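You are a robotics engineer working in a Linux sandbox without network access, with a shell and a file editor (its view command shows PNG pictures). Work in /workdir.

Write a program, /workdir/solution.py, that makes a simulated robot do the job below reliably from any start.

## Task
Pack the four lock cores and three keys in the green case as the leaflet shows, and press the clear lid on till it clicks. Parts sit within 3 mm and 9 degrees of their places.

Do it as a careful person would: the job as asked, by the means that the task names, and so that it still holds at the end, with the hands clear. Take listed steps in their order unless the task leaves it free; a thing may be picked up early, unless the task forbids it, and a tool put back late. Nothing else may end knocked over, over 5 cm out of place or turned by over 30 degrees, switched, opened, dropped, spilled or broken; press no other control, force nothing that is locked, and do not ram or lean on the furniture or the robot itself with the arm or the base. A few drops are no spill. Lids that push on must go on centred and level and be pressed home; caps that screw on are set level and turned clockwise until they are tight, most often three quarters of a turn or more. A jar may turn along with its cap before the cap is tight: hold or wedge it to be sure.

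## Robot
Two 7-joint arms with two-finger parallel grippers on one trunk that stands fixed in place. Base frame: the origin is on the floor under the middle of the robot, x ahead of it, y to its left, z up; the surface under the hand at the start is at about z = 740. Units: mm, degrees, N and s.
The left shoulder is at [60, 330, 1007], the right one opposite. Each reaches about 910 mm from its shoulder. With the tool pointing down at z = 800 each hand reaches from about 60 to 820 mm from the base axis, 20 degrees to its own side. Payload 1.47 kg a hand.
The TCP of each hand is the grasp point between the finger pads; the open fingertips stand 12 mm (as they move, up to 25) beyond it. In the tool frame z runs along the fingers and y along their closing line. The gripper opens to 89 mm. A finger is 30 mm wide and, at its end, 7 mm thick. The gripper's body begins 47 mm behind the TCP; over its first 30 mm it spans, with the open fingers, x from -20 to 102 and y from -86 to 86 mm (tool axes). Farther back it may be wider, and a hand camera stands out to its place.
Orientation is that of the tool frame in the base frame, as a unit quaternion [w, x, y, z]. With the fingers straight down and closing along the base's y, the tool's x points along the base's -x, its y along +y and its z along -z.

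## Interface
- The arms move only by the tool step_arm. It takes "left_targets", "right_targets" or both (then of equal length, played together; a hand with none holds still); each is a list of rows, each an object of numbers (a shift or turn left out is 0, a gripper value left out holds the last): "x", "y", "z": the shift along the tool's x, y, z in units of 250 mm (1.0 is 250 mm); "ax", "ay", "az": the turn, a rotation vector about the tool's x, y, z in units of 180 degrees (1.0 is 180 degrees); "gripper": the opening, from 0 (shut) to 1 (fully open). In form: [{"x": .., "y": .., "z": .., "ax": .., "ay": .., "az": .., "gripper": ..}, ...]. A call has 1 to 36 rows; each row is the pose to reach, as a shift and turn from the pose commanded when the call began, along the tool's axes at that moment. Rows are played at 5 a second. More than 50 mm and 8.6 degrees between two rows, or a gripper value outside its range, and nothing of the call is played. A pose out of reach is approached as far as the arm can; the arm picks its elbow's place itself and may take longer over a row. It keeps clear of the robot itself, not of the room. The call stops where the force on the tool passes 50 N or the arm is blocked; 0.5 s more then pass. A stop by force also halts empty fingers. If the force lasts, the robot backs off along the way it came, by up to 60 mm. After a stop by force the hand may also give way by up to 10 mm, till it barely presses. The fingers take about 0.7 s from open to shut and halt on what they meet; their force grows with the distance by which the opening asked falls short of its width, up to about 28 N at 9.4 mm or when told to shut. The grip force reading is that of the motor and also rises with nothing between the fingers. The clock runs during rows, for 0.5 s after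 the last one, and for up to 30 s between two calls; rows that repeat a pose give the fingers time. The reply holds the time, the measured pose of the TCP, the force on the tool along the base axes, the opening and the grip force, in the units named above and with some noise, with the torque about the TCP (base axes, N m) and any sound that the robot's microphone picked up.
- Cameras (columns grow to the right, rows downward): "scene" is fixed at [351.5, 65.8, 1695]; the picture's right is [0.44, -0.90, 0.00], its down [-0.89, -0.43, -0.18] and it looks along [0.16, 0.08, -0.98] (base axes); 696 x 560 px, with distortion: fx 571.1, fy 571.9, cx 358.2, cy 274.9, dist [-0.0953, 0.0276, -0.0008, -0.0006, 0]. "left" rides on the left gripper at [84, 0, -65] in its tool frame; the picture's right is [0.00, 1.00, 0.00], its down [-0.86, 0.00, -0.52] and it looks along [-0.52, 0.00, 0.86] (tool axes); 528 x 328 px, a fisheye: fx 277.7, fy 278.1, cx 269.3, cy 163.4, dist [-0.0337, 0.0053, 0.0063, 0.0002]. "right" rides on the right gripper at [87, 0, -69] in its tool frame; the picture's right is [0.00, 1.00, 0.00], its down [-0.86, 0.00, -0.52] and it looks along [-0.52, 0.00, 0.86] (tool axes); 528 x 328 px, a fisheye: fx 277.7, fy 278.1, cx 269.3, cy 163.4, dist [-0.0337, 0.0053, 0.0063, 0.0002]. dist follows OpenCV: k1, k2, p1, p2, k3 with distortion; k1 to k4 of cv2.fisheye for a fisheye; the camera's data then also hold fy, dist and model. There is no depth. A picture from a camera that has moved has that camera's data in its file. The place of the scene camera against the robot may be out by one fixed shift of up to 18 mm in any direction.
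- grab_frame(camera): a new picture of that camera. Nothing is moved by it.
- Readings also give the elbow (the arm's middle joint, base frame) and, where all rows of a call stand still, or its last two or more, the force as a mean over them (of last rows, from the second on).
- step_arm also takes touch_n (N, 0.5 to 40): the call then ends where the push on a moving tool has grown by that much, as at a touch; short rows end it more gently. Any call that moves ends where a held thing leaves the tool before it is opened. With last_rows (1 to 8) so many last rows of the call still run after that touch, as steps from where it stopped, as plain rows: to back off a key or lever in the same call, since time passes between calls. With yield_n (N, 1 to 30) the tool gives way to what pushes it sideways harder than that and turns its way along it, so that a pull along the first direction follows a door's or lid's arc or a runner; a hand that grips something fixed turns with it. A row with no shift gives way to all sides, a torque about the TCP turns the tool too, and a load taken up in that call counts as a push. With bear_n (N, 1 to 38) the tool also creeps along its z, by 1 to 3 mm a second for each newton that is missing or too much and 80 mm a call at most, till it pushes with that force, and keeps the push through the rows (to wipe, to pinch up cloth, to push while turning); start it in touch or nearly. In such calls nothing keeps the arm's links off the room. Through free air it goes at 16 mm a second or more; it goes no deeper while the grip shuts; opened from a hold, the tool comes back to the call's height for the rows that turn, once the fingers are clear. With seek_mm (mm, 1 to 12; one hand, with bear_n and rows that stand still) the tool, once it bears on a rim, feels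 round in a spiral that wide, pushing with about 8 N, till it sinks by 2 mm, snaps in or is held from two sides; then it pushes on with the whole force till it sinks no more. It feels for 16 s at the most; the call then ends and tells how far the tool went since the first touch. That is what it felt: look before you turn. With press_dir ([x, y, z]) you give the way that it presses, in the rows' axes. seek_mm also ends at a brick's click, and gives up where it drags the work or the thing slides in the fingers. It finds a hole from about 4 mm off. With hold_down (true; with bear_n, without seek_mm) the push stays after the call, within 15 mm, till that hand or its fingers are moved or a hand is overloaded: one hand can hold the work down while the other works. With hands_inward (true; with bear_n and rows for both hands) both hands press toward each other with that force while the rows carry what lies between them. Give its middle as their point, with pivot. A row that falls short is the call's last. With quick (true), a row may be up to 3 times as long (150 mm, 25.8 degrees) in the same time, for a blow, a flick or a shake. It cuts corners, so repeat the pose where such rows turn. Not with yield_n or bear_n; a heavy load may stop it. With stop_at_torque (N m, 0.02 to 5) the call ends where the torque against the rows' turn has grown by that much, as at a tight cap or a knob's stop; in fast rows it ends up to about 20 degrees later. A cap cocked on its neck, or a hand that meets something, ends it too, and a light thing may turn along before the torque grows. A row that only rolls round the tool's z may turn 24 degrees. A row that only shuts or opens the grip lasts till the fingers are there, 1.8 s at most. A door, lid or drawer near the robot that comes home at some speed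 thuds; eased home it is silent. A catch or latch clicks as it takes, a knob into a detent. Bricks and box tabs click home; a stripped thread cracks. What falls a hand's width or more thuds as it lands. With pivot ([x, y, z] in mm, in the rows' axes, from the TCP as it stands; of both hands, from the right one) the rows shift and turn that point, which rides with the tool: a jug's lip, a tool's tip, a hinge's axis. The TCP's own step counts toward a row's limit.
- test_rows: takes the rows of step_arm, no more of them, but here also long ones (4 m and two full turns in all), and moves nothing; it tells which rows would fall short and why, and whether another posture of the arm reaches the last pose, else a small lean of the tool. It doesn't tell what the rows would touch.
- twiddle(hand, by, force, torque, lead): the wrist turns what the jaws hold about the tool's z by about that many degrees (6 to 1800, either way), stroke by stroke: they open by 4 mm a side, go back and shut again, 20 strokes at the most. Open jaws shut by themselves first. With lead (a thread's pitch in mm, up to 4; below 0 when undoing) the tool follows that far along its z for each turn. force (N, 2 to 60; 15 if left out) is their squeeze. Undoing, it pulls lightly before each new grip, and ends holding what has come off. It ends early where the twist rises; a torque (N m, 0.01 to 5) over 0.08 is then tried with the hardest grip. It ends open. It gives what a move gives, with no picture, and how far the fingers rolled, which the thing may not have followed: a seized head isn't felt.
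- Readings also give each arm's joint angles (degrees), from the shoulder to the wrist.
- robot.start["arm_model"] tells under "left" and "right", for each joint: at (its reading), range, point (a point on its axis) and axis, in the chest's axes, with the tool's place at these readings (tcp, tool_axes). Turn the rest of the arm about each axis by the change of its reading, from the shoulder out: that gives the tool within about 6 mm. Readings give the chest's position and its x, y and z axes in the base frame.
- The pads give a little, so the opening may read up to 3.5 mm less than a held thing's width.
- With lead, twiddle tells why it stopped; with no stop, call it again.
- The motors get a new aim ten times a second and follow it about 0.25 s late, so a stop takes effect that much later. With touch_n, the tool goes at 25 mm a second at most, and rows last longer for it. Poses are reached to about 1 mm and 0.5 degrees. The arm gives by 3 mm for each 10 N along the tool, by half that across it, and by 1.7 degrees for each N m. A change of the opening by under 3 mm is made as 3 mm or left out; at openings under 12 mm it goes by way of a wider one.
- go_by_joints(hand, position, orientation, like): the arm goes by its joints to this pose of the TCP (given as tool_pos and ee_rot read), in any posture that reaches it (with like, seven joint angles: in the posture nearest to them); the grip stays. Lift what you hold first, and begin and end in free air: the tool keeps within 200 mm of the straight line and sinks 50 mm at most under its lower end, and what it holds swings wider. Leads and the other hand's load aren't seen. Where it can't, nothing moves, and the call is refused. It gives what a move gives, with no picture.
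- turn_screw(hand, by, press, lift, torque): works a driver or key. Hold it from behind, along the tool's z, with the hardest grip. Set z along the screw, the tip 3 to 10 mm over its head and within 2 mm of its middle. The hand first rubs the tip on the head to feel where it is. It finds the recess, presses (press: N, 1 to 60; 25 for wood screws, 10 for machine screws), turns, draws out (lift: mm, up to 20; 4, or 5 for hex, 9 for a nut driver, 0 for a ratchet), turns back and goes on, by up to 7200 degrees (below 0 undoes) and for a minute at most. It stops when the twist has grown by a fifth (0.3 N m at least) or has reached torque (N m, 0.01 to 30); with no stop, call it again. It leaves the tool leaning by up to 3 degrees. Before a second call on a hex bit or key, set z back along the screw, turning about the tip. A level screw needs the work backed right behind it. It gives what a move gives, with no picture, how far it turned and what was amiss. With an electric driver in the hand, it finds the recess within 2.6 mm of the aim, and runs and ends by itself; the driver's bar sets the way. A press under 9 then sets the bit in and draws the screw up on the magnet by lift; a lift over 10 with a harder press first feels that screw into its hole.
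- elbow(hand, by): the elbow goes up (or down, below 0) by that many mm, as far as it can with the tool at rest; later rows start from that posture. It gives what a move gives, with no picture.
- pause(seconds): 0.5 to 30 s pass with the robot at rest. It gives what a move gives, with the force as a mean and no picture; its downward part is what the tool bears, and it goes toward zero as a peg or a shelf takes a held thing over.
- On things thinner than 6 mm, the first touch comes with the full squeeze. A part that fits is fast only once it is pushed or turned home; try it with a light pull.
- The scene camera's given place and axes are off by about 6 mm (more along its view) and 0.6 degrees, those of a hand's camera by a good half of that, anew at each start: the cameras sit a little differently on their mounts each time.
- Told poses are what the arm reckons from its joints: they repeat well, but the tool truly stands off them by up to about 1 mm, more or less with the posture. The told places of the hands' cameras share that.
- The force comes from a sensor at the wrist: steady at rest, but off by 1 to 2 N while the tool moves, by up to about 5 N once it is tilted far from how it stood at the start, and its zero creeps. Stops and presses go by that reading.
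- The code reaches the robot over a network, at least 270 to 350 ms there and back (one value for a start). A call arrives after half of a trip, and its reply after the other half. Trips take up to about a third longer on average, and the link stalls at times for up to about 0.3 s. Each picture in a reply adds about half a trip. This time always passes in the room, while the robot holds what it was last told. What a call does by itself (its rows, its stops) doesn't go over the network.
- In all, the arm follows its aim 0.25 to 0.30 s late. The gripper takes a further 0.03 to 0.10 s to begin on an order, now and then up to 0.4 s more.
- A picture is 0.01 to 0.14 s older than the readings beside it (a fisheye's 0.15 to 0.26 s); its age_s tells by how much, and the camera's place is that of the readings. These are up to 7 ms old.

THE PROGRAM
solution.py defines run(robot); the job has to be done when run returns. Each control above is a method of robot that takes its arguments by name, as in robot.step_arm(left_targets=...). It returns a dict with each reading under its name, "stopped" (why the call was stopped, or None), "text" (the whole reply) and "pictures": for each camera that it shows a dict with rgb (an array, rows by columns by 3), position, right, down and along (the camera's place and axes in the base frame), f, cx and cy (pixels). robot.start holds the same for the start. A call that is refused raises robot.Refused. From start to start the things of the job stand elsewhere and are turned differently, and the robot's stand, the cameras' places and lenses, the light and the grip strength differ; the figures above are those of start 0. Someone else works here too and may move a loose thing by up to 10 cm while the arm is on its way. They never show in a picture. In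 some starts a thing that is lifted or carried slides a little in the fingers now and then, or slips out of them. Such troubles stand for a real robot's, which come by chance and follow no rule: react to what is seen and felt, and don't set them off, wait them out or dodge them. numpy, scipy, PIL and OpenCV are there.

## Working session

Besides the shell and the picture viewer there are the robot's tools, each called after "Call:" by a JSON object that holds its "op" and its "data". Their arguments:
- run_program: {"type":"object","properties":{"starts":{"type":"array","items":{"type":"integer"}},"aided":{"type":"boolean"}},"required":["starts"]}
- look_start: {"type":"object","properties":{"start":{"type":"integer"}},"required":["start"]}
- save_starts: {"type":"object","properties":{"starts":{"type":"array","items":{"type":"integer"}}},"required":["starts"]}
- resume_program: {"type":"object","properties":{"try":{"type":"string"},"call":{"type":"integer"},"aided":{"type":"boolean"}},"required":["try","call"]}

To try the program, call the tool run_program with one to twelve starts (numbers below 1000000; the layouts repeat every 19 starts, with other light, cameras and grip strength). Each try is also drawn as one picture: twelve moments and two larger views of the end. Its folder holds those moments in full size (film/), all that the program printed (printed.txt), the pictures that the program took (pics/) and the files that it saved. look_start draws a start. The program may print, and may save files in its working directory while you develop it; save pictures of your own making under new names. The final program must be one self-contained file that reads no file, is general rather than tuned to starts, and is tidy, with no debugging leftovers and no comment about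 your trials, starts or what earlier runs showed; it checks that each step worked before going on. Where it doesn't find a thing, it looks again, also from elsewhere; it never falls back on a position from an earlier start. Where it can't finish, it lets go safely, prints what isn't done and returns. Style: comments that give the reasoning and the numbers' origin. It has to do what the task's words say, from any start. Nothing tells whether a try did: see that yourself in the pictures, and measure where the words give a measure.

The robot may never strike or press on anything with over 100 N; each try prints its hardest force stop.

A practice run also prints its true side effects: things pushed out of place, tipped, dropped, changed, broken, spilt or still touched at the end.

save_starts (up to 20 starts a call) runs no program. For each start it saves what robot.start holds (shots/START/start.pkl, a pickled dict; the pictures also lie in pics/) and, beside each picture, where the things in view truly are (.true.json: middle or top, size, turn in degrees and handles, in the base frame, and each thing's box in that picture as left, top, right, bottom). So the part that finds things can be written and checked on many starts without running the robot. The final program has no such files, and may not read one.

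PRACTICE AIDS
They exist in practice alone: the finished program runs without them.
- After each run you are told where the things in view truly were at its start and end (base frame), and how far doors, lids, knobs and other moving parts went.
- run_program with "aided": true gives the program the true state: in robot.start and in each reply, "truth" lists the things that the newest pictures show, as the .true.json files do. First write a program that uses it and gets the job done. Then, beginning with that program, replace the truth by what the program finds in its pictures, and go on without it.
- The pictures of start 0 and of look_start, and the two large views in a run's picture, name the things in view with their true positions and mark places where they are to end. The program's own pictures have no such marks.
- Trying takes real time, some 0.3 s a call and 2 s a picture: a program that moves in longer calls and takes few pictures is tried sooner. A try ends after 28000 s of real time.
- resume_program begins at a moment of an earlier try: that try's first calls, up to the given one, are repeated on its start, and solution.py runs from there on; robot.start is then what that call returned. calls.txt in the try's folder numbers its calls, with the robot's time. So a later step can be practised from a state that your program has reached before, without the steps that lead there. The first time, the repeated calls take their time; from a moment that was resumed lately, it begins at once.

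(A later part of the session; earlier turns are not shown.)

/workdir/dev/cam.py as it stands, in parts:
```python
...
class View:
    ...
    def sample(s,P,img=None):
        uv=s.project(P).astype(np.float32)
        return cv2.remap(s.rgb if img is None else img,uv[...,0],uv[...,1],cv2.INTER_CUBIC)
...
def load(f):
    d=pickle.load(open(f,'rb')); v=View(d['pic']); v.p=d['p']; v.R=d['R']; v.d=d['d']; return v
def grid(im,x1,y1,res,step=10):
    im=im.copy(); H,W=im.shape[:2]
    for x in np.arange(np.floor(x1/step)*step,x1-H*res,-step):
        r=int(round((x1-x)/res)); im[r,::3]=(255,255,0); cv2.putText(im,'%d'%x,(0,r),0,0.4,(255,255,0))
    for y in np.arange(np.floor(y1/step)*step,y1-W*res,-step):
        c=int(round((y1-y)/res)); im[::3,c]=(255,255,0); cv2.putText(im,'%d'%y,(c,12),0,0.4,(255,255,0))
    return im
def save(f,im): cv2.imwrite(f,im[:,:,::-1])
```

Call:
{"op": "run_program", "data": {"starts": [20,21,22,23,25,26,27,29,30,31,32,33], "aided": true}}

```text
start 20: the program ran to its end; ended at 187 s after 102 calls; force stops 0; side effects: none; picture: runs/008_start20/film.png
truly, at the start (base frame, mm): matched core middle [500.0, 263.0, 753.0], turned -137.0 degrees; matched core middle [605.0, 274.0, 753.0], turned 62.0 degrees; matched core middle [504.0, 223.0, 753.0], turned -69.0 degrees; matched core middle [586.0, 187.0, 762.0], turned -63.0 degrees; black-headed key middle [564.0, -140.0, 773.0], turned -90.0 degrees; black-headed key middle [564.0, -195.0, 773.0], turned -90.0 degrees; fitting key middle [624.0, -167.0, 773.0], turned -90.0 degrees; case lid middle [686.0, -23.0, 772.0], turned -80.0 degrees; core case middle [590.0, -30.0, 762.0], turned -90.0 degrees; core set kit board middle [640.0, -30.0, 751.0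], turned -90.0 degrees
truly, at the end (base frame, mm): matched core middle [500.0, 263.0, 753.0], turned -137.0 degrees; matched core middle [605.0, 274.0, 753.0], turned 62.0 degrees; matched core middle [504.0, 223.0, 753.0], turned -69.0 degrees; matched core middle [586.0, 187.0, 762.0], turned -63.0 degrees; black-headed key middle [564.0, -140.0, 773.0], turned -90.0 degrees; black-headed key middle [564.0, -195.0, 773.0], turned -90.0 degrees; fitting key middle [624.0, -167.0, 773.0], turned -90.0 degrees; case lid middle [686.0, -23.0, 772.0], turned -80.0 degrees; green crew t-shirt middle [644.0, 509.0, 797.0], its own corners (two of the hem, then the upper outer ends) [[552.0, 545.0, 746.0], [591.0, 515.0, 745.0], [536.0, 420.0, 754.0], [555.0, 480.0, 745.0]], the middle of its top edge [682.0, 504.0, 841.0], 11% lying open; shirt basket middle [640.0, 510.0, 762.0], turned 90.0 degrees; folded green t-shirt middle [674.0, -544.0, 769.0], turned -89.0 degrees; folded green t-shirt middle [691.0, -539.0, 749.0], turned -91.0 degrees
reset left [-12.8, 11.3, 0.7, 99.2, 0.1, 69.6, -102.0]
reset right [-12.6, 11.2, 0.7, 99.3, -0.2, 69.7, -102.1]
elbow left [50.2, 34.2, -50.5, 105.1, 31.6, 56.0, 90.9] [38.4, 28.1, -35.7, 106.1, 20.3, 52.3, 98.1] (np.float64(0.64657091322618), np.float64(0.26298049544401564))
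no pose

start 21: the program ran to its end; ended at 191 s after 105 calls; force stops 0; side effects: none; picture: runs/008_start21/film.png
truly, at the start (base frame, mm): matched core middle [532.0, -19.0, 762.0], turned -50.0 degrees; matched core middle [489.0, -169.0, 747.0], turned -95.0 degrees; matched core middle [693.0, 186.0, 753.0], turned 120.0 degrees; matched core middle [518.0, -94.0, 762.0], turned -39.0 degrees; black-headed key middle [564.0, -190.0, 773.0], turned -90.0 degrees; black-headed key middle [564.0, -245.0, 773.0], turned -90.0 degrees; fitting key middle [624.0, -217.0, 773.0], turned -90.0 degrees; case lid middle [716.0, 64.0, 772.0], turned -82.0 degrees; core case middle [590.0, -80.0, 762.0], turned -90.0 degrees
truly, at the end (base frame, mm): matched core middle [532.0, -19.0, 762.0], turned -50.0 degrees; matched core middle [489.0, -169.0, 747.0], turned -95.0 degrees; matched core middle [693.0, 186.0, 753.0], turned 120.0 degrees; matched core middle [518.0, -94.0, 762.0], turned -39.0 degrees; black-headed key middle [564.0, -190.0, 773.0], turned -90.0 degrees; black-headed key middle [564.0, -245.0, 773.0], turned -90.0 degrees; fitting key middle [624.0, -217.0, 773.0], turned -90.0 degrees; case lid middle [716.0, 64.0, 772.0], turned -82.0 degrees; green crew t-shirt middle [644.0, 459.0, 797.0], its own corners (two of the hem, then the upper outer ends) [[553.0, 495.0, 746.0], [592.0, 465.0, 745.0], [537.0, 370.0, 754.0], [555.0, 430.0, 745.0]], the middle of its top edge [682.0, 454.0, 841.0], 11% lying open; shirt basket middle [640.0, 460.0, 762.0], turned 90.0 degrees; folded green t-shirt middle [674.0, -594.0, 769.0], turned -89.0 degrees; folded green t-shirt middle [691.0, -589.0, 749.0], turned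 -91.0 degrees; core case middle [590.0, -80.0, 762.0], turned -90.0 degrees; core set kit board middle [640.0, -80.0, 751.0], turned -90.0 degrees
reset left [-12.8, 11.0, 1.1, 99.6, -0.1, 69.3, -101.9]
reset right [-12.6, 11.1, 0.7, 99.4, -0.2, 69.5, -102.0]
reset left [-12.3, 11.0, 0.3, 99.6, 0.0, 69.4, -102.1]

start 22: the program ran to its end; ended at 181 s after 102 calls; force stops 0; side effects: none; picture: runs/008_start22/film.png
truly, at the start (base frame, mm): matched core middle [478.0, 217.0, 753.0], turned -21.0 degrees; matched core middle [522.0, -233.0, 762.0], turned -48.0 degrees; matched core middle [527.0, 228.0, 753.0], turned -33.0 degrees; matched core middle [469.0, -28.0, 762.0], turned 42.0 degrees; black-headed key middle [514.0, -140.0, 773.0], turned -90.0 degrees; black-headed key middle [514.0, -195.0, 773.0], turned -90.0 degrees; fitting key middle [574.0, -167.0, 773.0], turned -90.0 degrees; case lid middle [617.0, -12.0, 772.0], turned 95.0 degrees; core case middle [540.0, -30.0, 762.0], turned -90.0 degrees; core set kit board middle [590.0, -30.0, 751.0], turned -90.0 degrees; green crew t-shirt middle [594.0, 509.0, 797.0], its own corners (two of the hem, then the upper outer ends) [[502.0, 545.0, 746.0], [541.0, 515.0, 745.0], [486.0, 420.0, 754.0], [505.0, 480.0, 745.0]], the middle of its top edge [632.0, 504.0, 841.0], 11% lying open
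truly, at the end (base frame, mm): matched core middle [478.0, 217.0, 753.0], turned -21.0 degrees; matched core middle [522.0, -233.0, 762.0], turned -48.0 degrees; matched core middle [527.0, 228.0, 753.0], turned -33.0 degrees; matched core middle [469.0, -28.0, 762.0], turned 42.0 degrees; black-headed key middle [514.0, -140.0, 773.0], turned -90.0 degrees; black-headed key middle [514.0, -195.0, 773.0], turned -90.0 degrees; fitting key middle [574.0, -167.0, 773.0], turned -90.0 degrees; case lid middle [617.0, -12.0, 772.0], turned 95.0 degrees; green crew t-shirt middle [594.0, 509.0, 797.0], its own corners (two of the hem, then the upper outer ends) [[502.0, 545.0, 746.0], [541.0, 515.0, 745.0], [486.0, 420.0, 754.0], [505.0, 480.0, 745.0]], the middle of its top edge [632.0, 504.0, 841.0], 11% lying open; folded green t-shirt middle [624.0, -544.0, 769.0], turned -89.0 degrees; shirt basket middle [590.0, 510.0, 762.0], turned 90.0 degrees; folded green t-shirt middle [641.0, -539.0, 749.0], turned -91.0 degrees
reset left [-12.7, 11.2, 0.8, 99.3, -0.3, 69.6, -101.6]
reset right [-12.8, 11.1, 0.7, 99.5, 0.0, 69.4, -101.8]
reset left [-12.8, 11.0, 0.9, 99.5, -0.1, 69.4, -101.9]
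no pose

start 23: the program ran to its end; ended at 186 s after 107 calls; force stops 0; side effects: none; picture: runs/008_start23/film.png
truly, at the start (base frame, mm): matched core middle [488.0, 169.0, 762.0], turned -79.0 degrees; matched core middle [581.0, 177.0, 762.0], turned -165.0 degrees; matched core middle [447.0, 6.0, 753.0], turned -153.0 degrees; matched core middle [437.0, -136.0, 747.0], turned -3.0 degrees; black-headed key middle [514.0, -140.0, 773.0], turned -90.0 degrees; black-headed key middle [514.0, -195.0, 773.0], turned -90.0 degrees; fitting key middle [574.0, -167.0, 773.0], turned -90.0 degrees; case lid middle [673.0, 146.0, 772.0], turned -60.0 degrees; core case middle [540.0, -30.0, 762.0], turned -90.0 degrees; core set kit board middle [590.0, -30.0, 751.0], turned -90.0 degrees
truly, at the end (base frame, mm): matched core middle [488.0, 169.0, 762.0], turned -79.0 degrees; matched core middle [581.0, 177.0, 762.0], turned -165.0 degrees; matched core middle [447.0, 6.0, 753.0], turned -153.0 degrees; matched core middle [437.0, -136.0, 747.0], turned -3.0 degrees; black-headed key middle [514.0, -140.0, 773.0], turned -90.0 degrees; black-headed key middle [514.0, -195.0, 773.0], turned -90.0 degrees; fitting key middle [574.0, -167.0, 773.0], turned -90.0 degrees; case lid middle [673.0, 146.0, 772.0], turned -60.0 degrees; green crew t-shirt middle [594.0, 509.0, 797.0], its own corners (two of the hem, then the upper outer ends) [[502.0, 545.0, 746.0], [541.0, 515.0, 745.0], [486.0, 420.0, 754.0], [505.0, 480.0, 745.0]], the middle of its top edge [632.0, 504.0, 841.0], 11% lying open; folded green t-shirt middle [624.0, -544.0, 769.0], turned -89.0 degrees; shirt basket middle [590.0, 510.0, 762.0], turned 90.0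 degrees; folded green t-shirt middle [641.0, -539.0, 749.0], turned -91.0 degrees
reset left [-12.5, 10.9, 0.5, 99.7, 0.1, 69.4, -101.8]
reset right [-12.6, 11.0, 0.8, 99.8, -0.2, 69.3, -101.7]
elbow left [49.4, 26.5, -36.2, 106.7, 19.4, 52.9, 109.1] [38.3, 23.7, -23.4, 107.2, 11.8, 51.5, 114.1] (np.float64(0.5569373231379037), np.float64(0.2070739971630408))
reset left [-12.5, 11.2, 0.7, 99.3, -0.3, 69.6, -102.0]
reset right [-12.7, 11.0, 0.8, 99.5, -0.1, 69.5, -101.9]

start 25: the program ran to its end; ended at 191 s after 105 calls; force stops 0; side effects: none; picture: runs/008_start25/film.png
truly, at the start (base frame, mm): matched core middle [447.0, -32.0, 753.0], turned -33.0 degrees; matched core middle [652.0, 311.0, 753.0], turned 23.0 degrees; matched core middle [452.0, 91.0, 747.0], turned -161.0 degrees; matched core middle [463.0, 199.0, 762.0], turned -162.0 degrees; black-headed key middle [514.0, -90.0, 773.0], turned -90.0 degrees; black-headed key middle [514.0, -145.0, 773.0], turned -90.0 degrees; fitting key middle [574.0, -117.0, 773.0], turned -90.0 degrees; case lid middle [649.0, -66.0, 772.0], turned -117.0 degrees; core case middle [540.0, 20.0, 762.0], turned -90.0 degrees; core set kit board middle [590.0, 20.0, 751.0], turned -90.0 degrees; folded green t-shirt middle [624.0, -494.0, 769.0], turned -89.0 degrees; folded green t-shirt middle [641.0, -489.0, 749.0], turned -91.0 degrees
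truly, at the end (base frame, mm): matched core middle [447.0, -32.0, 753.0], turned -33.0 degrees; matched core middle [652.0, 311.0, 753.0], turned 23.0 degrees; matched core middle [452.0, 91.0, 747.0], turned -161.0 degrees; matched core middle [463.0, 199.0, 762.0], turned -162.0 degrees; black-headed key middle [514.0, -90.0, 773.0], turned -90.0 degrees; black-headed key middle [514.0, -145.0, 773.0], turned -90.0 degrees; fitting key middle [574.0, -117.0, 773.0], turned -90.0 degrees; case lid middle [649.0, -66.0, 772.0], turned -117.0 degrees; green crew t-shirt middle [594.0, 559.0, 797.0], its own corners (two of the hem, then the upper outer ends) [[502.0, 595.0, 746.0], [541.0, 565.0, 745.0], [486.0, 470.0, 754.0], [505.0, 530.0, 745.0]], the middle of its top edge [632.0, 554.0, 841.0], 11% lying open; folded green t-shirt middle [624.0, -494.0, 769.0], turned -89.0 degrees; folded green t-shirt middle [641.0, -489.0, 749.0], turned -91.0 degrees; shirt basket middle [590.0, 560.0, 762.0], turned 90.0 degrees
reset left [-11.9, 11.1, -0.2, 99.5, 0.0, 69.4, -102.1]
reset right [-12.8, 11.0, 1.0, 99.6, -0.2, 69.4, -101.6]
elbow right [48.8, 44.5, -39.1, 72.0, 27.8, 73.0, 139.8] [35.3, 39.5, -16.9, 72.6, 11.7, 69.7, 147.9] (np.float64(0.8185352771872662), np.float64(0.3011527254586835))

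start 26: the program ran to its end; ended at 200 s after 104 calls; force stops 0; side effects: none; picture: runs/008_start26/film.png
truly, at the start (base frame, mm): matched core middle [615.0, 172.0, 753.0], turned -180.0 degrees; matched core middle [465.0, 77.0, 762.0], turned 102.0 degrees; matched core middle [446.0, 32.0, 747.0], turned 116.0 degrees; matched core middle [536.0, 49.0, 762.0], turned -66.0 degrees; black-headed key middle [514.0, -190.0, 773.0], turned -90.0 degrees; black-headed key middle [514.0, -245.0, 773.0], turned -90.0 degrees; fitting key middle [574.0, -217.0, 773.0], turned -90.0 degrees; case lid middle [636.0, -228.0, 772.0], turned 97.0 degrees; core case middle [540.0, -80.0, 762.0], turned -90.0 degrees; core set kit board middle [590.0, -80.0, 751.0], turned -90.0 degrees
truly, at the end (base frame, mm): matched core middle [615.0, 172.0, 753.0], turned -180.0 degrees; matched core middle [465.0, 77.0, 762.0], turned 102.0 degrees; matched core middle [446.0, 32.0, 747.0], turned 116.0 degrees; matched core middle [536.0, 49.0, 762.0], turned -66.0 degrees; black-headed key middle [514.0, -190.0, 773.0], turned -90.0 degrees; black-headed key middle [514.0, -245.0, 773.0], turned -90.0 degrees; fitting key middle [574.0, -217.0, 773.0], turned -90.0 degrees; case lid middle [636.0, -228.0, 772.0], turned 97.0 degrees; green crew t-shirt middle [594.0, 459.0, 797.0], its own corners (two of the hem, then the upper outer ends) [[502.0, 495.0, 746.0], [541.0, 465.0, 745.0], [486.0, 370.0, 754.0], [505.0, 430.0, 745.0]], the middle of its top edge [632.0, 454.0, 841.0], 11% lying open; shirt basket middle [590.0, 460.0, 762.0], turned 90.0 degrees; folded green t-shirt middle [624.0, -594.0, 769.0], turned -89.0 degrees;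 folded green t-shirt middle [641.0, -589.0, 749.0], turned -91.0 degrees; core case middle [540.0, -80.0, 762.0], turned -90.0 degrees; core set kit board middle [590.0, -80.0, 751.0], turned -90.0 degrees
reset left [-12.8, 11.2, 0.9, 99.3, 0.0, 69.6, -102.0]
reset right [-13.3, 11.0, 1.5, 99.6, -0.3, 69.3, -101.7]

start 27: the program ran to its end; ended at 188 s after 102 calls; force stops 0; side effects: none; picture: runs/008_start27/film.png
truly, at the start (base frame, mm): matched core middle [576.0, -212.0, 762.0], turned -138.0 degrees; matched core middle [786.0, 167.0, 753.0], turned 72.0 degrees; matched core middle [630.0, 174.0, 747.0], turned -165.0 degrees; matched core middle [595.0, 51.0, 762.0], turned 157.0 degrees; black-headed key middle [614.0, -190.0, 773.0], turned -90.0 degrees; black-headed key middle [614.0, -245.0, 773.0], turned -90.0 degrees; fitting key middle [674.0, -217.0, 773.0], turned -90.0 degrees; case lid middle [743.0, -9.0, 772.0], turned 85.0 degrees; core case middle [640.0, -80.0, 762.0], turned -90.0 degrees; core set kit board middle [690.0, -80.0, 751.0], turned -90.0 degrees
truly, at the end (base frame, mm): matched core middle [576.0, -212.0, 762.0], turned -138.0 degrees; matched core middle [786.0, 167.0, 753.0], turned 72.0 degrees; matched core middle [630.0, 174.0, 747.0], turned -165.0 degrees; matched core middle [595.0, 51.0, 762.0], turned 157.0 degrees; black-headed key middle [614.0, -190.0, 773.0], turned -90.0 degrees; black-headed key middle [614.0, -245.0, 773.0], turned -90.0 degrees; fitting key middle [674.0, -217.0, 773.0], turned -90.0 degrees; case lid middle [743.0, -9.0, 772.0], turned 85.0 degrees; green crew t-shirt middle [694.0, 459.0, 797.0], its own corners (two of the hem, then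 the upper outer ends) [[602.0, 495.0, 746.0], [641.0, 465.0, 745.0], [586.0, 370.0, 754.0], [605.0, 430.0, 745.0]], the middle of its top edge [732.0, 454.0, 841.0], 11% lying open; shirt basket middle [690.0, 460.0, 762.0], turned 90.0 degrees; folded green t-shirt middle [724.0, -594.0, 769.0], turned -89.0 degrees; folded green t-shirt middle [741.0, -589.0, 749.0], turned -91.0 degrees; core case middle [640.0, -80.0, 762.0], turned -90.0 degrees
reset left [-12.9, 10.8, 1.1, 100.0, -0.2, 69.1, -101.9]
reset right [-11.7, 11.1, -0.3, 99.5, 0.2, 69.3, -102.0]
no pose

start 29: the program ran to its end; ended at 197 s after 105 calls; force stops 0; side effects: none; picture: runs/008_start29/film.png
truly, at the start (base frame, mm): matched core middle [738.0, 207.0, 753.0], turned 93.0 degrees; matched core middle [570.0, -228.0, 762.0], turned 32.0 degrees; matched core middle [583.0, -86.0, 762.0], turned 157.0 degrees; matched core middle [655.0, 178.0, 753.0], turned -3.0 degrees; black-headed key middle [614.0, -190.0, 773.0], turned -90.0 degrees; black-headed key middle [614.0, -245.0, 773.0], turned -90.0 degrees; fitting key middle [674.0, -217.0, 773.0], turned -90.0 degrees; case lid middle [748.0, -18.0, 772.0], turned 52.0 degrees; core case middle [640.0, -80.0, 762.0], turned -90.0 degrees; core set kit board middle [690.0, -80.0, 751.0], turned -90.0 degrees
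truly, at the end (base frame, mm): matched core middle [738.0, 207.0, 753.0], turned 93.0 degrees; matched core middle [570.0, -228.0, 762.0], turned 32.0 degrees; matched core middle [583.0, -86.0, 762.0], turned 157.0 degrees; matched core middle [655.0, 178.0, 753.0], turned -3.0 degrees; black-headed key middle [614.0, -190.0, 773.0], turned -90.0 degrees; black-headed key middle [614.0, -245.0, 773.0], turned -90.0 degrees; fitting key middle [674.0, -217.0, 773.0], turned -90.0 degrees; case lid middle [748.0, -18.0, 772.0], turned 52.0 degrees; green crew t-shirt middle [694.0, 459.0, 797.0], its own corners (two of the hem, then the upper outer ends) [[602.0, 495.0, 746.0], [641.0, 465.0, 745.0], [586.0, 370.0, 754.0], [605.0, 430.0, 745.0]], the middle of its top edge [732.0, 454.0, 841.0], 11% lying open; shirt basket middle [690.0, 460.0, 762.0], turned 90.0 degrees; folded green t-shirt middle [724.0, -594.0, 769.0], turned -89.0 degrees; folded green t-shirt middle [741.0, -589.0, 749.0], turned -91.0 degrees; core case middle [640.0, -80.0, 762.0], turned -90.0 degrees
reset left [-12.8, 11.2, 0.9, 99.5, -0.2, 69.4, -101.7]
reset right [-12.9, 11.0, 1.0, 99.6, -0.2, 69.4, -101.7]

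start 30: the program ran to its end; ended at 180 s after 101 calls; force stops 0; side effects: none; picture: runs/008_start30/film.png
truly, at the start (base frame, mm): matched core middle [528.0, 113.0, 762.0], turned -117.0 degrees; matched core middle [551.0, -284.0, 762.0], turned -168.0 degrees; matched core middle [519.0, 208.0, 753.0], turned -28.0 degrees; matched core middle [528.0, 26.0, 762.0], turned 95.0 degrees; black-headed key middle [564.0, -190.0, 773.0], turned -90.0 degrees; black-headed key middle [564.0, -245.0, 773.0], turned -90.0 degrees; fitting key middle [624.0, -217.0, 773.0], turned -90.0 degrees; case lid middle [731.0, 10.0, 772.0], turned 46.0 degrees; core case middle [590.0, -80.0, 762.0], turned -90.0 degrees; core set kit board middle [640.0, -80.0, 751.0], turned -90.0 degrees; green crew t-shirt middle [644.0, 459.0, 797.0], its own corners (two of the hem, then the upper outer ends) [[552.0, 495.0, 746.0], [591.0, 465.0, 745.0], [536.0, 370.0, 754.0], [555.0, 430.0, 745.0]], the middle of its top edge [682.0, 454.0, 841.0], 11% lying open
truly, at the end (base frame, mm): matched core middle [528.0, 113.0, 762.0], turned -117.0 degrees; matched core middle [551.0, -284.0, 762.0], turned -168.0 degrees; matched core middle [519.0, 208.0, 753.0], turned -28.0 degrees; matched core middle [528.0, 26.0, 762.0], turned 95.0 degrees; black-headed key middle [564.0, -190.0, 773.0], turned -90.0 degrees; black-headed key middle [564.0, -245.0, 773.0], turned -90.0 degrees; fitting key middle [624.0, -217.0, 773.0], turned -90.0 degrees; case lid middle [731.0, 10.0, 772.0], turned 46.0 degrees; green crew t-shirt middle [644.0, 459.0, 797.0], its own corners (two of the hem, then the upper outer ends) [[552.0, 495.0, 746.0], [591.0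, 465.0, 745.0], [536.0, 370.0, 754.0], [555.0, 430.0, 745.0]], the middle of its top edge [682.0, 454.0, 841.0], 11% lying open; shirt basket middle [640.0, 460.0, 762.0], turned 90.0 degrees; folded green t-shirt middle [674.0, -594.0, 769.0], turned -89.0 degrees; folded green t-shirt middle [691.0, -589.0, 749.0], turned -91.0 degrees; core case middle [590.0, -80.0, 762.0], turned -90.0 degrees; core set kit board middle [640.0, -80.0, 751.0], turned -90.0 degrees
reset left [-12.7, 11.1, 0.8, 99.5, -0.3, 69.5, -101.8]
reset right [-12.1, 11.2, 0.2, 99.3, 0.1, 69.6, -102.1]
no pose

start 31: the program ran to its end; ended at 175 s after 102 calls; force stops 0; side effects: none; picture: runs/008_start31/film.png
truly, at the start (base frame, mm): matched core middle [492.0, 81.0, 762.0], turned 93.0 degrees; matched core middle [468.0, -123.0, 762.0], turned 123.0 degrees; matched core middle [549.0, 161.0, 762.0], turned 103.0 degrees; matched core middle [496.0, 235.0, 753.0], turned -146.0 degrees; black-headed key middle [514.0, -140.0, 773.0], turned -90.0 degrees; black-headed key middle [514.0, -195.0, 773.0], turned -90.0 degrees; fitting key middle [574.0, -167.0, 773.0], turned -90.0 degrees; case lid middle [689.0, 23.0, 772.0], turned 75.0 degrees; core case middle [540.0, -30.0, 762.0], turned -90.0 degrees; core set kit board middle [590.0, -30.0, 751.0], turned -90.0 degrees
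truly, at the end (base frame, mm): matched core middle [492.0, 81.0, 762.0], turned 93.0 degrees; matched core middle [468.0, -123.0, 762.0], turned 123.0 degrees; matched core middle [549.0, 161.0, 762.0], turned 103.0 degrees; matched core middle [496.0, 235.0, 753.0], turned -146.0 degrees; black-headed key middle [514.0, -140.0, 773.0], turned -90.0 degrees; black-headed key middle [514.0, -195.0, 773.0], turned -90.0 degrees; fitting key middle [574.0, -167.0, 773.0], turned -90.0 degrees; case lid middle [689.0, 23.0, 772.0], turned 75.0 degrees; green crew t-shirt middle [594.0, 509.0, 797.0], its own corners (two of the hem, then the upper outer ends) [[502.0, 545.0, 746.0], [541.0, 515.0, 745.0], [486.0, 420.0, 754.0], [505.0, 480.0, 745.0]], the middle of its top edge [632.0, 504.0, 841.0], 11% lying open; folded green t-shirt middle [624.0, -544.0, 769.0], turned -89.0 degrees; shirt basket middle [590.0, 510.0, 762.0], turned 90.0 degrees; folded green t-shirt middle [641.0, -539.0, 749.0], turned -91.0 degrees
reset left [-13.0, 11.3, 1.3, 99.2, -0.4, 69.7, -101.4]
reset right [-12.7, 11.1, 0.9, 99.5, -0.3, 69.5, -101.6]
no pose
reset left [-11.9, 11.3, 0.1, 99.2, 0.1, 69.8, -101.7]

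start 32: the program ran to its end; ended at 212 s after 106 calls; force stops 0; side effects: none; picture: runs/008_start32/film.png
truly, at the start (base frame, mm): matched core middle [600.0, 213.0, 753.0], turned -46.0 degrees; matched core middle [624.0, 126.0, 762.0], turned -43.0 degrees; matched core middle [616.0, 163.0, 762.0], turned 80.0 degrees; matched core middle [748.0, 271.0, 747.0], turned -175.0 degrees; black-headed key middle [664.0, -90.0, 773.0], turned -90.0 degrees; black-headed key middle [664.0, -145.0, 773.0], turned -90.0 degrees; fitting key middle [724.0, -117.0, 773.0], turned -90.0 degrees; case lid middle [824.0, 135.0, 772.0], turned 168.0 degrees; core case middle [690.0, 20.0, 762.0], turned -90.0 degrees
truly, at the end (base frame, mm): matched core middle [600.0, 213.0, 753.0], turned -46.0 degrees; matched core middle [624.0, 126.0, 762.0], turned -43.0 degrees; matched core middle [616.0, 163.0, 762.0], turned 80.0 degrees; matched core middle [748.0, 271.0, 747.0], turned -175.0 degrees; black-headed key middle [664.0, -90.0, 773.0], turned -90.0 degrees; black-headed key middle [664.0, -145.0, 773.0], turned -90.0 degrees; fitting key middle [724.0, -117.0, 773.0], turned -90.0 degrees; case lid middle [824.0, 135.0, 772.0], turned 168.0 degrees; green crew t-shirt middle [744.0, 559.0, 797.0], its own corners (two of the hem, then the upper outer ends) [[652.0, 595.0, 746.0], [691.0, 565.0, 745.0], [636.0, 470.0, 754.0], [655.0, 530.0, 745.0]], the middle of its top edge [782.0, 554.0, 841.0], 11% lying open; folded green t-shirt middle [774.0, -494.0, 769.0], turned -89.0 degrees; shirt basket middle [740.0, 560.0, 762.0], turned 90.0 degrees; folded green t-shirt middle [791.0, -489.0, 749.0], turned -91.0 degrees
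reset left [-12.7, 10.8, 0.8, 99.9, 0.1, 69.2, -102.1]
reset right [-12.5, 11.2, 0.6, 99.3, -0.2, 69.6, -102.1]
elbow left [46.6, 33.7, -35.5, 96.4, 22.6, 57.2, 108.2] [38.5, 31.0, -25.1, 96.9, 15.5, 55.5, 112.7] (np.float64(0.7172411364948359), np.float64(0.17871269219574887))

start 33: the program ran to its end; ended at 195 s after 105 calls; force stops 0; side effects: none; picture: runs/008_start33/film.png
truly, at the start (base frame, mm): matched core middle [466.0, 143.0, 762.0], turned 16.0 degrees; matched core middle [464.0, 223.0, 753.0], turned 73.0 degrees; matched core middle [533.0, 180.0, 762.0], turned -56.0 degrees; matched core middle [475.0, 51.0, 762.0], turned -102.0 degrees; black-headed key middle [514.0, -140.0, 773.0], turned -90.0 degrees; black-headed key middle [514.0, -195.0, 773.0], turned -90.0 degrees; fitting key middle [574.0, -167.0, 773.0], turned -90.0 degrees; case lid middle [661.0, 107.0, 772.0], turned 105.0 degrees; core case middle [540.0, -30.0, 762.0], turned -90.0 degrees; core set kit board middle [590.0, -30.0, 751.0], turned -90.0 degrees; green crew t-shirt middle [594.0, 509.0, 797.0], its own corners (two of the hem, then the upper outer ends) [[502.0, 545.0, 746.0], [541.0, 515.0, 745.0], [486.0, 420.0, 754.0], [505.0, 480.0, 745.0]], the middle of its top edge [632.0, 504.0, 841.0], 11% lying open; shirt basket middle [590.0, 510.0, 762.0], turned 90.0 degrees
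truly, at the end (base frame, mm): matched core middle [466.0, 143.0, 762.0], turned 16.0 degrees; matched core middle [464.0, 223.0, 753.0], turned 73.0 degrees; matched core middle [533.0, 180.0, 762.0], turned -56.0 degrees; matched core middle [475.0, 51.0, 762.0], turned -102.0 degrees; black-headed key middle [514.0, -140.0, 773.0], turned -90.0 degrees; black-headed key middle [514.0, -195.0, 773.0], turned -90.0 degrees; fitting key middle [574.0, -167.0, 773.0], turned -90.0 degrees; case lid middle [661.0, 107.0, 772.0], turned 105.0 degrees; green crew t-shirt middle [594.0, 509.0, 797.0], its own corners (two of the hem, then the upper outer ends) [[502.0, 545.0, 746.0], [541.0, 515.0, 745.0], [486.0, 420.0, 754.0], [505.0, 480.0, 745.0]], the middle of its top edge [632.0, 504.0, 841.0], 11% lying open; folded green t-shirt middle [624.0, -544.0, 769.0], turned -89.0 degrees; shirt basket middle [590.0, 510.0, 762.0], turned 90.0 degrees; folded green t-shirt middle [641.0, -539.0, 749.0], turned -91.0 degrees
reset left [-12.7, 11.0, 0.8, 99.6, -0.1, 69.4, -102.0]
reset right [-11.9, 11.2, -0.1, 99.4, 0.0, 69.6, -102.0]
reset left [-12.4, 11.1, 0.5, 99.4, -0.1, 69.6, -101.9]
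```

Call:
{"op": "run_program", "data": {"starts": [34,35,36,37], "aided": true}}

```text
start 34: the program ran to its end; ended at 177 s after 102 calls; force stops 0; side effects: none; picture: runs/009_start34/film.png
truly, at the start (base frame, mm): matched core middle [550.0, 202.0, 753.0], turned 37.0 degrees; matched core middle [519.0, 129.0, 762.0], turned -151.0 degrees; matched core middle [461.0, -56.0, 762.0], turned 97.0 degrees; matched core middle [449.0, -270.0, 753.0], turned 149.0 degrees; black-headed key middle [514.0, -190.0, 773.0], turned -90.0 degrees; black-headed key middle [514.0, -245.0, 773.0], turned -90.0 degrees; fitting key middle [574.0, -217.0, 773.0], turned -90.0 degrees; case lid middle [673.0, -8.0, 772.0], turned -29.0 degrees; core case middle [540.0, -80.0, 762.0], turned -90.0 degrees; core set kit board middle [590.0, -80.0, 751.0], turned -90.0 degrees; folded green t-shirt middle [624.0, -594.0, 769.0], turned -89.0 degrees; folded green t-shirt middle [641.0, -589.0, 749.0], turned -91.0 degrees
truly, at the end (base frame, mm): matched core middle [550.0, 202.0, 753.0], turned 37.0 degrees; matched core middle [519.0, 129.0, 762.0], turned -151.0 degrees; matched core middle [461.0, -56.0, 762.0], turned 97.0 degrees; matched core middle [449.0, -270.0, 753.0], turned 149.0 degrees; black-headed key middle [514.0, -190.0, 773.0], turned -90.0 degrees; black-headed key middle [514.0, -245.0, 773.0], turned -90.0 degrees; fitting key middle [574.0, -217.0, 773.0], turned -90.0 degrees; case lid middle [673.0, -8.0, 772.0], turned -29.0 degrees; green crew t-shirt middle [594.0, 459.0, 797.0], its own corners (two of the hem, then the upper outer ends) [[502.0, 495.0, 746.0], [541.0, 465.0, 745.0], [486.0, 370.0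, 754.0], [505.0, 430.0, 745.0]], the middle of its top edge [632.0, 454.0, 841.0], 11% lying open; shirt basket middle [590.0, 460.0, 762.0], turned 90.0 degrees; folded green t-shirt middle [624.0, -594.0, 769.0], turned -89.0 degrees; folded green t-shirt middle [641.0, -589.0, 749.0], turned -91.0 degrees; core case middle [540.0, -80.0, 762.0], turned -90.0 degrees; core set kit board middle [590.0, -80.0, 751.0], turned -90.0 degrees
reset left [-12.1, 11.1, 0.1, 99.5, 0.0, 69.3, -102.0]
reset right [-12.7, 11.1, 0.8, 99.5, -0.1, 69.5, -101.8]
no pose
reset right [-12.9, 11.0, 1.2, 99.6, -0.4, 69.4, -101.5]

start 35: the program ran to its end; ended at 194 s after 107 calls; force stops 0; side effects: none; picture: runs/009_start35/film.png
truly, at the start (base frame, mm): matched core middle [538.0, -71.0, 762.0], turned 3.0 degrees; matched core middle [496.0, 122.0, 753.0], turned -161.0 degrees; matched core middle [597.0, 317.0, 753.0], turned 1.0 degrees; matched core middle [535.0, 293.0, 753.0], turned -27.0 degrees; black-headed key middle [564.0, -90.0, 773.0], turned -90.0 degrees; black-headed key middle [564.0, -145.0, 773.0], turned -90.0 degrees; fitting key middle [624.0, -117.0, 773.0], turned -90.0 degrees; case lid middle [761.0, 92.0, 772.0], turned 92.0 degrees; core case middle [590.0, 20.0, 762.0], turned -90.0 degrees; core set kit board middle [640.0, 20.0, 751.0], turned -90.0 degrees
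truly, at the end (base frame, mm): matched core middle [538.0, -71.0, 762.0], turned 3.0 degrees; matched core middle [496.0, 122.0, 753.0], turned -161.0 degrees; matched core middle [597.0, 317.0, 753.0], turned 1.0 degrees; matched core middle [535.0, 293.0, 753.0], turned -27.0 degrees; black-headed key middle [564.0, -90.0, 773.0], turned -90.0 degrees; black-headed key middle [564.0, -145.0, 773.0], turned -90.0 degrees; fitting key middle [624.0, -117.0, 773.0], turned -90.0 degrees; case lid middle [761.0, 92.0, 772.0], turned 92.0 degrees; green crew t-shirt middle [644.0, 559.0, 797.0], its own corners (two of the hem, then the upper outer ends) [[552.0, 595.0, 746.0], [591.0, 565.0, 745.0], [536.0, 470.0, 754.0], [555.0, 530.0, 745.0]], the middle of its top edge [682.0, 554.0, 841.0], 11% lying open; folded green t-shirt middle [674.0, -494.0, 769.0], turned -89.0 degrees; folded green t-shirt middle [691.0, -489.0, 749.0], turned -91.0 degrees; shirt basket middle [640.0, 560.0, 762.0], turned 90.0 degrees
reset left [-11.9, 11.1, 0.0, 99.5, -0.1, 69.5, -101.9]
reset right [-12.3, 11.2, 0.2, 99.4, 0.1, 69.6, -102.2]
elbow left [35.8, 26.3, -37.1, 109.1, 20.0, 51.3, 93.9] [28.6, 24.2, -28.8, 109.4, 14.8, 50.2, 97.4] (np.float64(0.27904223612372836), np.float64(0.16186609831945067))
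elbow left [40.7, 50.8, -38.3, 64.7, 33.2, 62.1, 133.8] [29.6, 46.1, -17.9, 65.7, 15.2, 58.1, 141.6] (np.float64(0.6968254459887339), np.float64(0.14948056751783806))

start 36: the program ran to its end; ended at 188 s after 106 calls; force stops 0; side effects: none; picture: runs/009_start36/film.png
truly, at the start (base frame, mm): matched core middle [623.0, 268.0, 753.0], turned 175.0 degrees; matched core middle [492.0, 135.0, 762.0], turned -112.0 degrees; matched core middle [445.0, 3.0, 753.0], turned -5.0 degrees; matched core middle [550.0, -92.0, 762.0], turned 5.0 degrees; black-headed key middle [514.0, -90.0, 773.0], turned -90.0 degrees; black-headed key middle [514.0, -145.0, 773.0], turned -90.0 degrees; fitting key middle [574.0, -117.0, 773.0], turned -90.0 degrees; case lid middle [699.0, 125.0, 772.0], turned 85.0 degrees; core case middle [540.0, 20.0, 762.0], turned -90.0 degrees; core set kit board middle [590.0, 20.0, 751.0], turned -90.0 degrees
truly, at the end (base frame, mm): matched core middle [623.0, 268.0, 753.0], turned 175.0 degrees; matched core middle [492.0, 135.0, 762.0], turned -112.0 degrees; matched core middle [445.0, 3.0, 753.0], turned -5.0 degrees; matched core middle [550.0, -92.0, 762.0], turned 5.0 degrees; black-headed key middle [514.0, -90.0, 773.0], turned -90.0 degrees; black-headed key middle [514.0, -145.0, 773.0], turned -90.0 degrees; fitting key middle [574.0, -117.0, 773.0], turned -90.0 degrees; case lid middle [699.0, 125.0, 772.0], turned 85.0 degrees; green crew t-shirt middle [594.0, 559.0, 797.0], its own corners (two of the hem, then the upper outer ends) [[502.0, 595.0, 746.0], [541.0, 565.0, 745.0], [486.0, 470.0, 754.0], [505.0, 530.0, 745.0]], the middle of its top edge [632.0, 554.0, 841.0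], 11% lying open; folded green t-shirt middle [624.0, -494.0, 769.0], turned -89.0 degrees; folded green t-shirt middle [641.0, -489.0, 749.0], turned -91.0 degrees; shirt basket middle [590.0, 560.0, 762.0], turned 90.0 degrees
reset left [-13.1, 11.2, 1.2, 99.4, 0.0, 69.5, -101.8]
reset right [-12.7, 10.9, 0.8, 99.7, 0.0, 69.2, -101.9]
reset left [-12.8, 11.2, 0.9, 99.2, -0.2, 69.7, -102.0]

start 37: the program ran to its end; ended at 185 s after 104 calls; force stops 0; side effects: none; picture: runs/009_start37/film.png
truly, at the start (base frame, mm): matched core middle [514.0, 3.0, 762.0], turned -16.0 degrees; matched core middle [627.0, 179.0, 753.0], turned 163.0 degrees; matched core middle [536.0, -110.0, 762.0], turned -31.0 degrees; matched core middle [518.0, -44.0, 762.0], turned 40.0 degrees; black-headed key middle [564.0, -190.0, 773.0], turned -90.0 degrees; black-headed key middle [564.0, -245.0, 773.0], turned -90.0 degrees; fitting key middle [624.0, -217.0, 773.0], turned -90.0 degrees; case lid middle [734.0, -161.0, 772.0], turned -76.0 degrees; core case middle [590.0, -80.0, 762.0], turned -90.0 degrees; core set kit board middle [640.0, -80.0, 751.0], turned -90.0 degrees
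truly, at the end (base frame, mm): matched core middle [514.0, 3.0, 762.0], turned -16.0 degrees; matched core middle [627.0, 179.0, 753.0], turned 163.0 degrees; matched core middle [536.0, -110.0, 762.0], turned -31.0 degrees; matched core middle [518.0, -44.0, 762.0], turned 40.0 degrees; black-headed key middle [564.0, -190.0, 773.0], turned -90.0 degrees; black-headed key middle [564.0, -245.0, 773.0], turned -90.0 degrees; fitting key middle [624.0, -217.0, 773.0], turned -90.0 degrees; case lid middle [734.0, -161.0, 772.0], turned -76.0 degrees; green crew t-shirt middle [644.0, 459.0, 797.0], its own corners (two of the hem, then the upper outer ends) [[552.0, 495.0, 746.0], [591.0, 465.0, 745.0], [536.0, 370.0, 754.0], [555.0, 430.0, 745.0]], the middle of its top edge [682.0, 454.0, 841.0], 11% lying open; shirt basket middle [640.0, 460.0, 762.0], turned 90.0 degrees; folded green t-shirt middle [674.0, -594.0, 769.0], turned -89.0 degrees; folded green t-shirt middle [691.0, -589.0, 749.0], turned -91.0 degrees; core case middle [590.0, -80.0, 762.0], turned -90.0 degrees; core set kit board middle [640.0, -80.0, 751.0], turned -90.0 degrees
reset left [-11.5, 11.1, -0.8, 99.5, 0.3, 69.4, -102.4]
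reset right [-12.6, 11.1, 0.8, 99.5, -0.3, 69.4, -101.7]
```

```bash
cd /workdir/dev; python3 -c "
from cam import *
import copy
x=np.load('m0.npy'); ims=[]
for n in ['003_start0/a2','005_start0/l2','003_start0/a3','003_start0/a4']:
    v=load('../runs/'+n+'.pkl')
    # camera in tool frame
    w=copy.copy(v); A=np.array([[0,-0.8557,-0.5175],[1,0,0],[0,-0.5175,0.8557]]); A=A@Rot.from_rotvec([0,0.0015,0.002]).as_matrix()
    w.C=np.array([87.2,1.2,-69.6])+A@x[:3]; w.A=A@Rot.from_rotvec(np.radians(x[3:6])).as_matrix()
    res=0.2; Zz,Yy=np.meshgrid(np.arange(35,-60,-res),np.arange(90,-90,-res),indexing='ij')
    im=w.sample(np.stack([np.full_like(Zz,15.),Yy,Zz],-1)); im=(255*(im/255.)**0.5).astype(np.uint8)
    ims.append(grid(im,35,90,res))
print(w.C)
save('../v/o1.png',np.vstack([np.hstack(ims[:2]),np.hstack(ims[2:])]))
"
```

```text
[ 87.92091438   1.54577986 -75.48442312]
```

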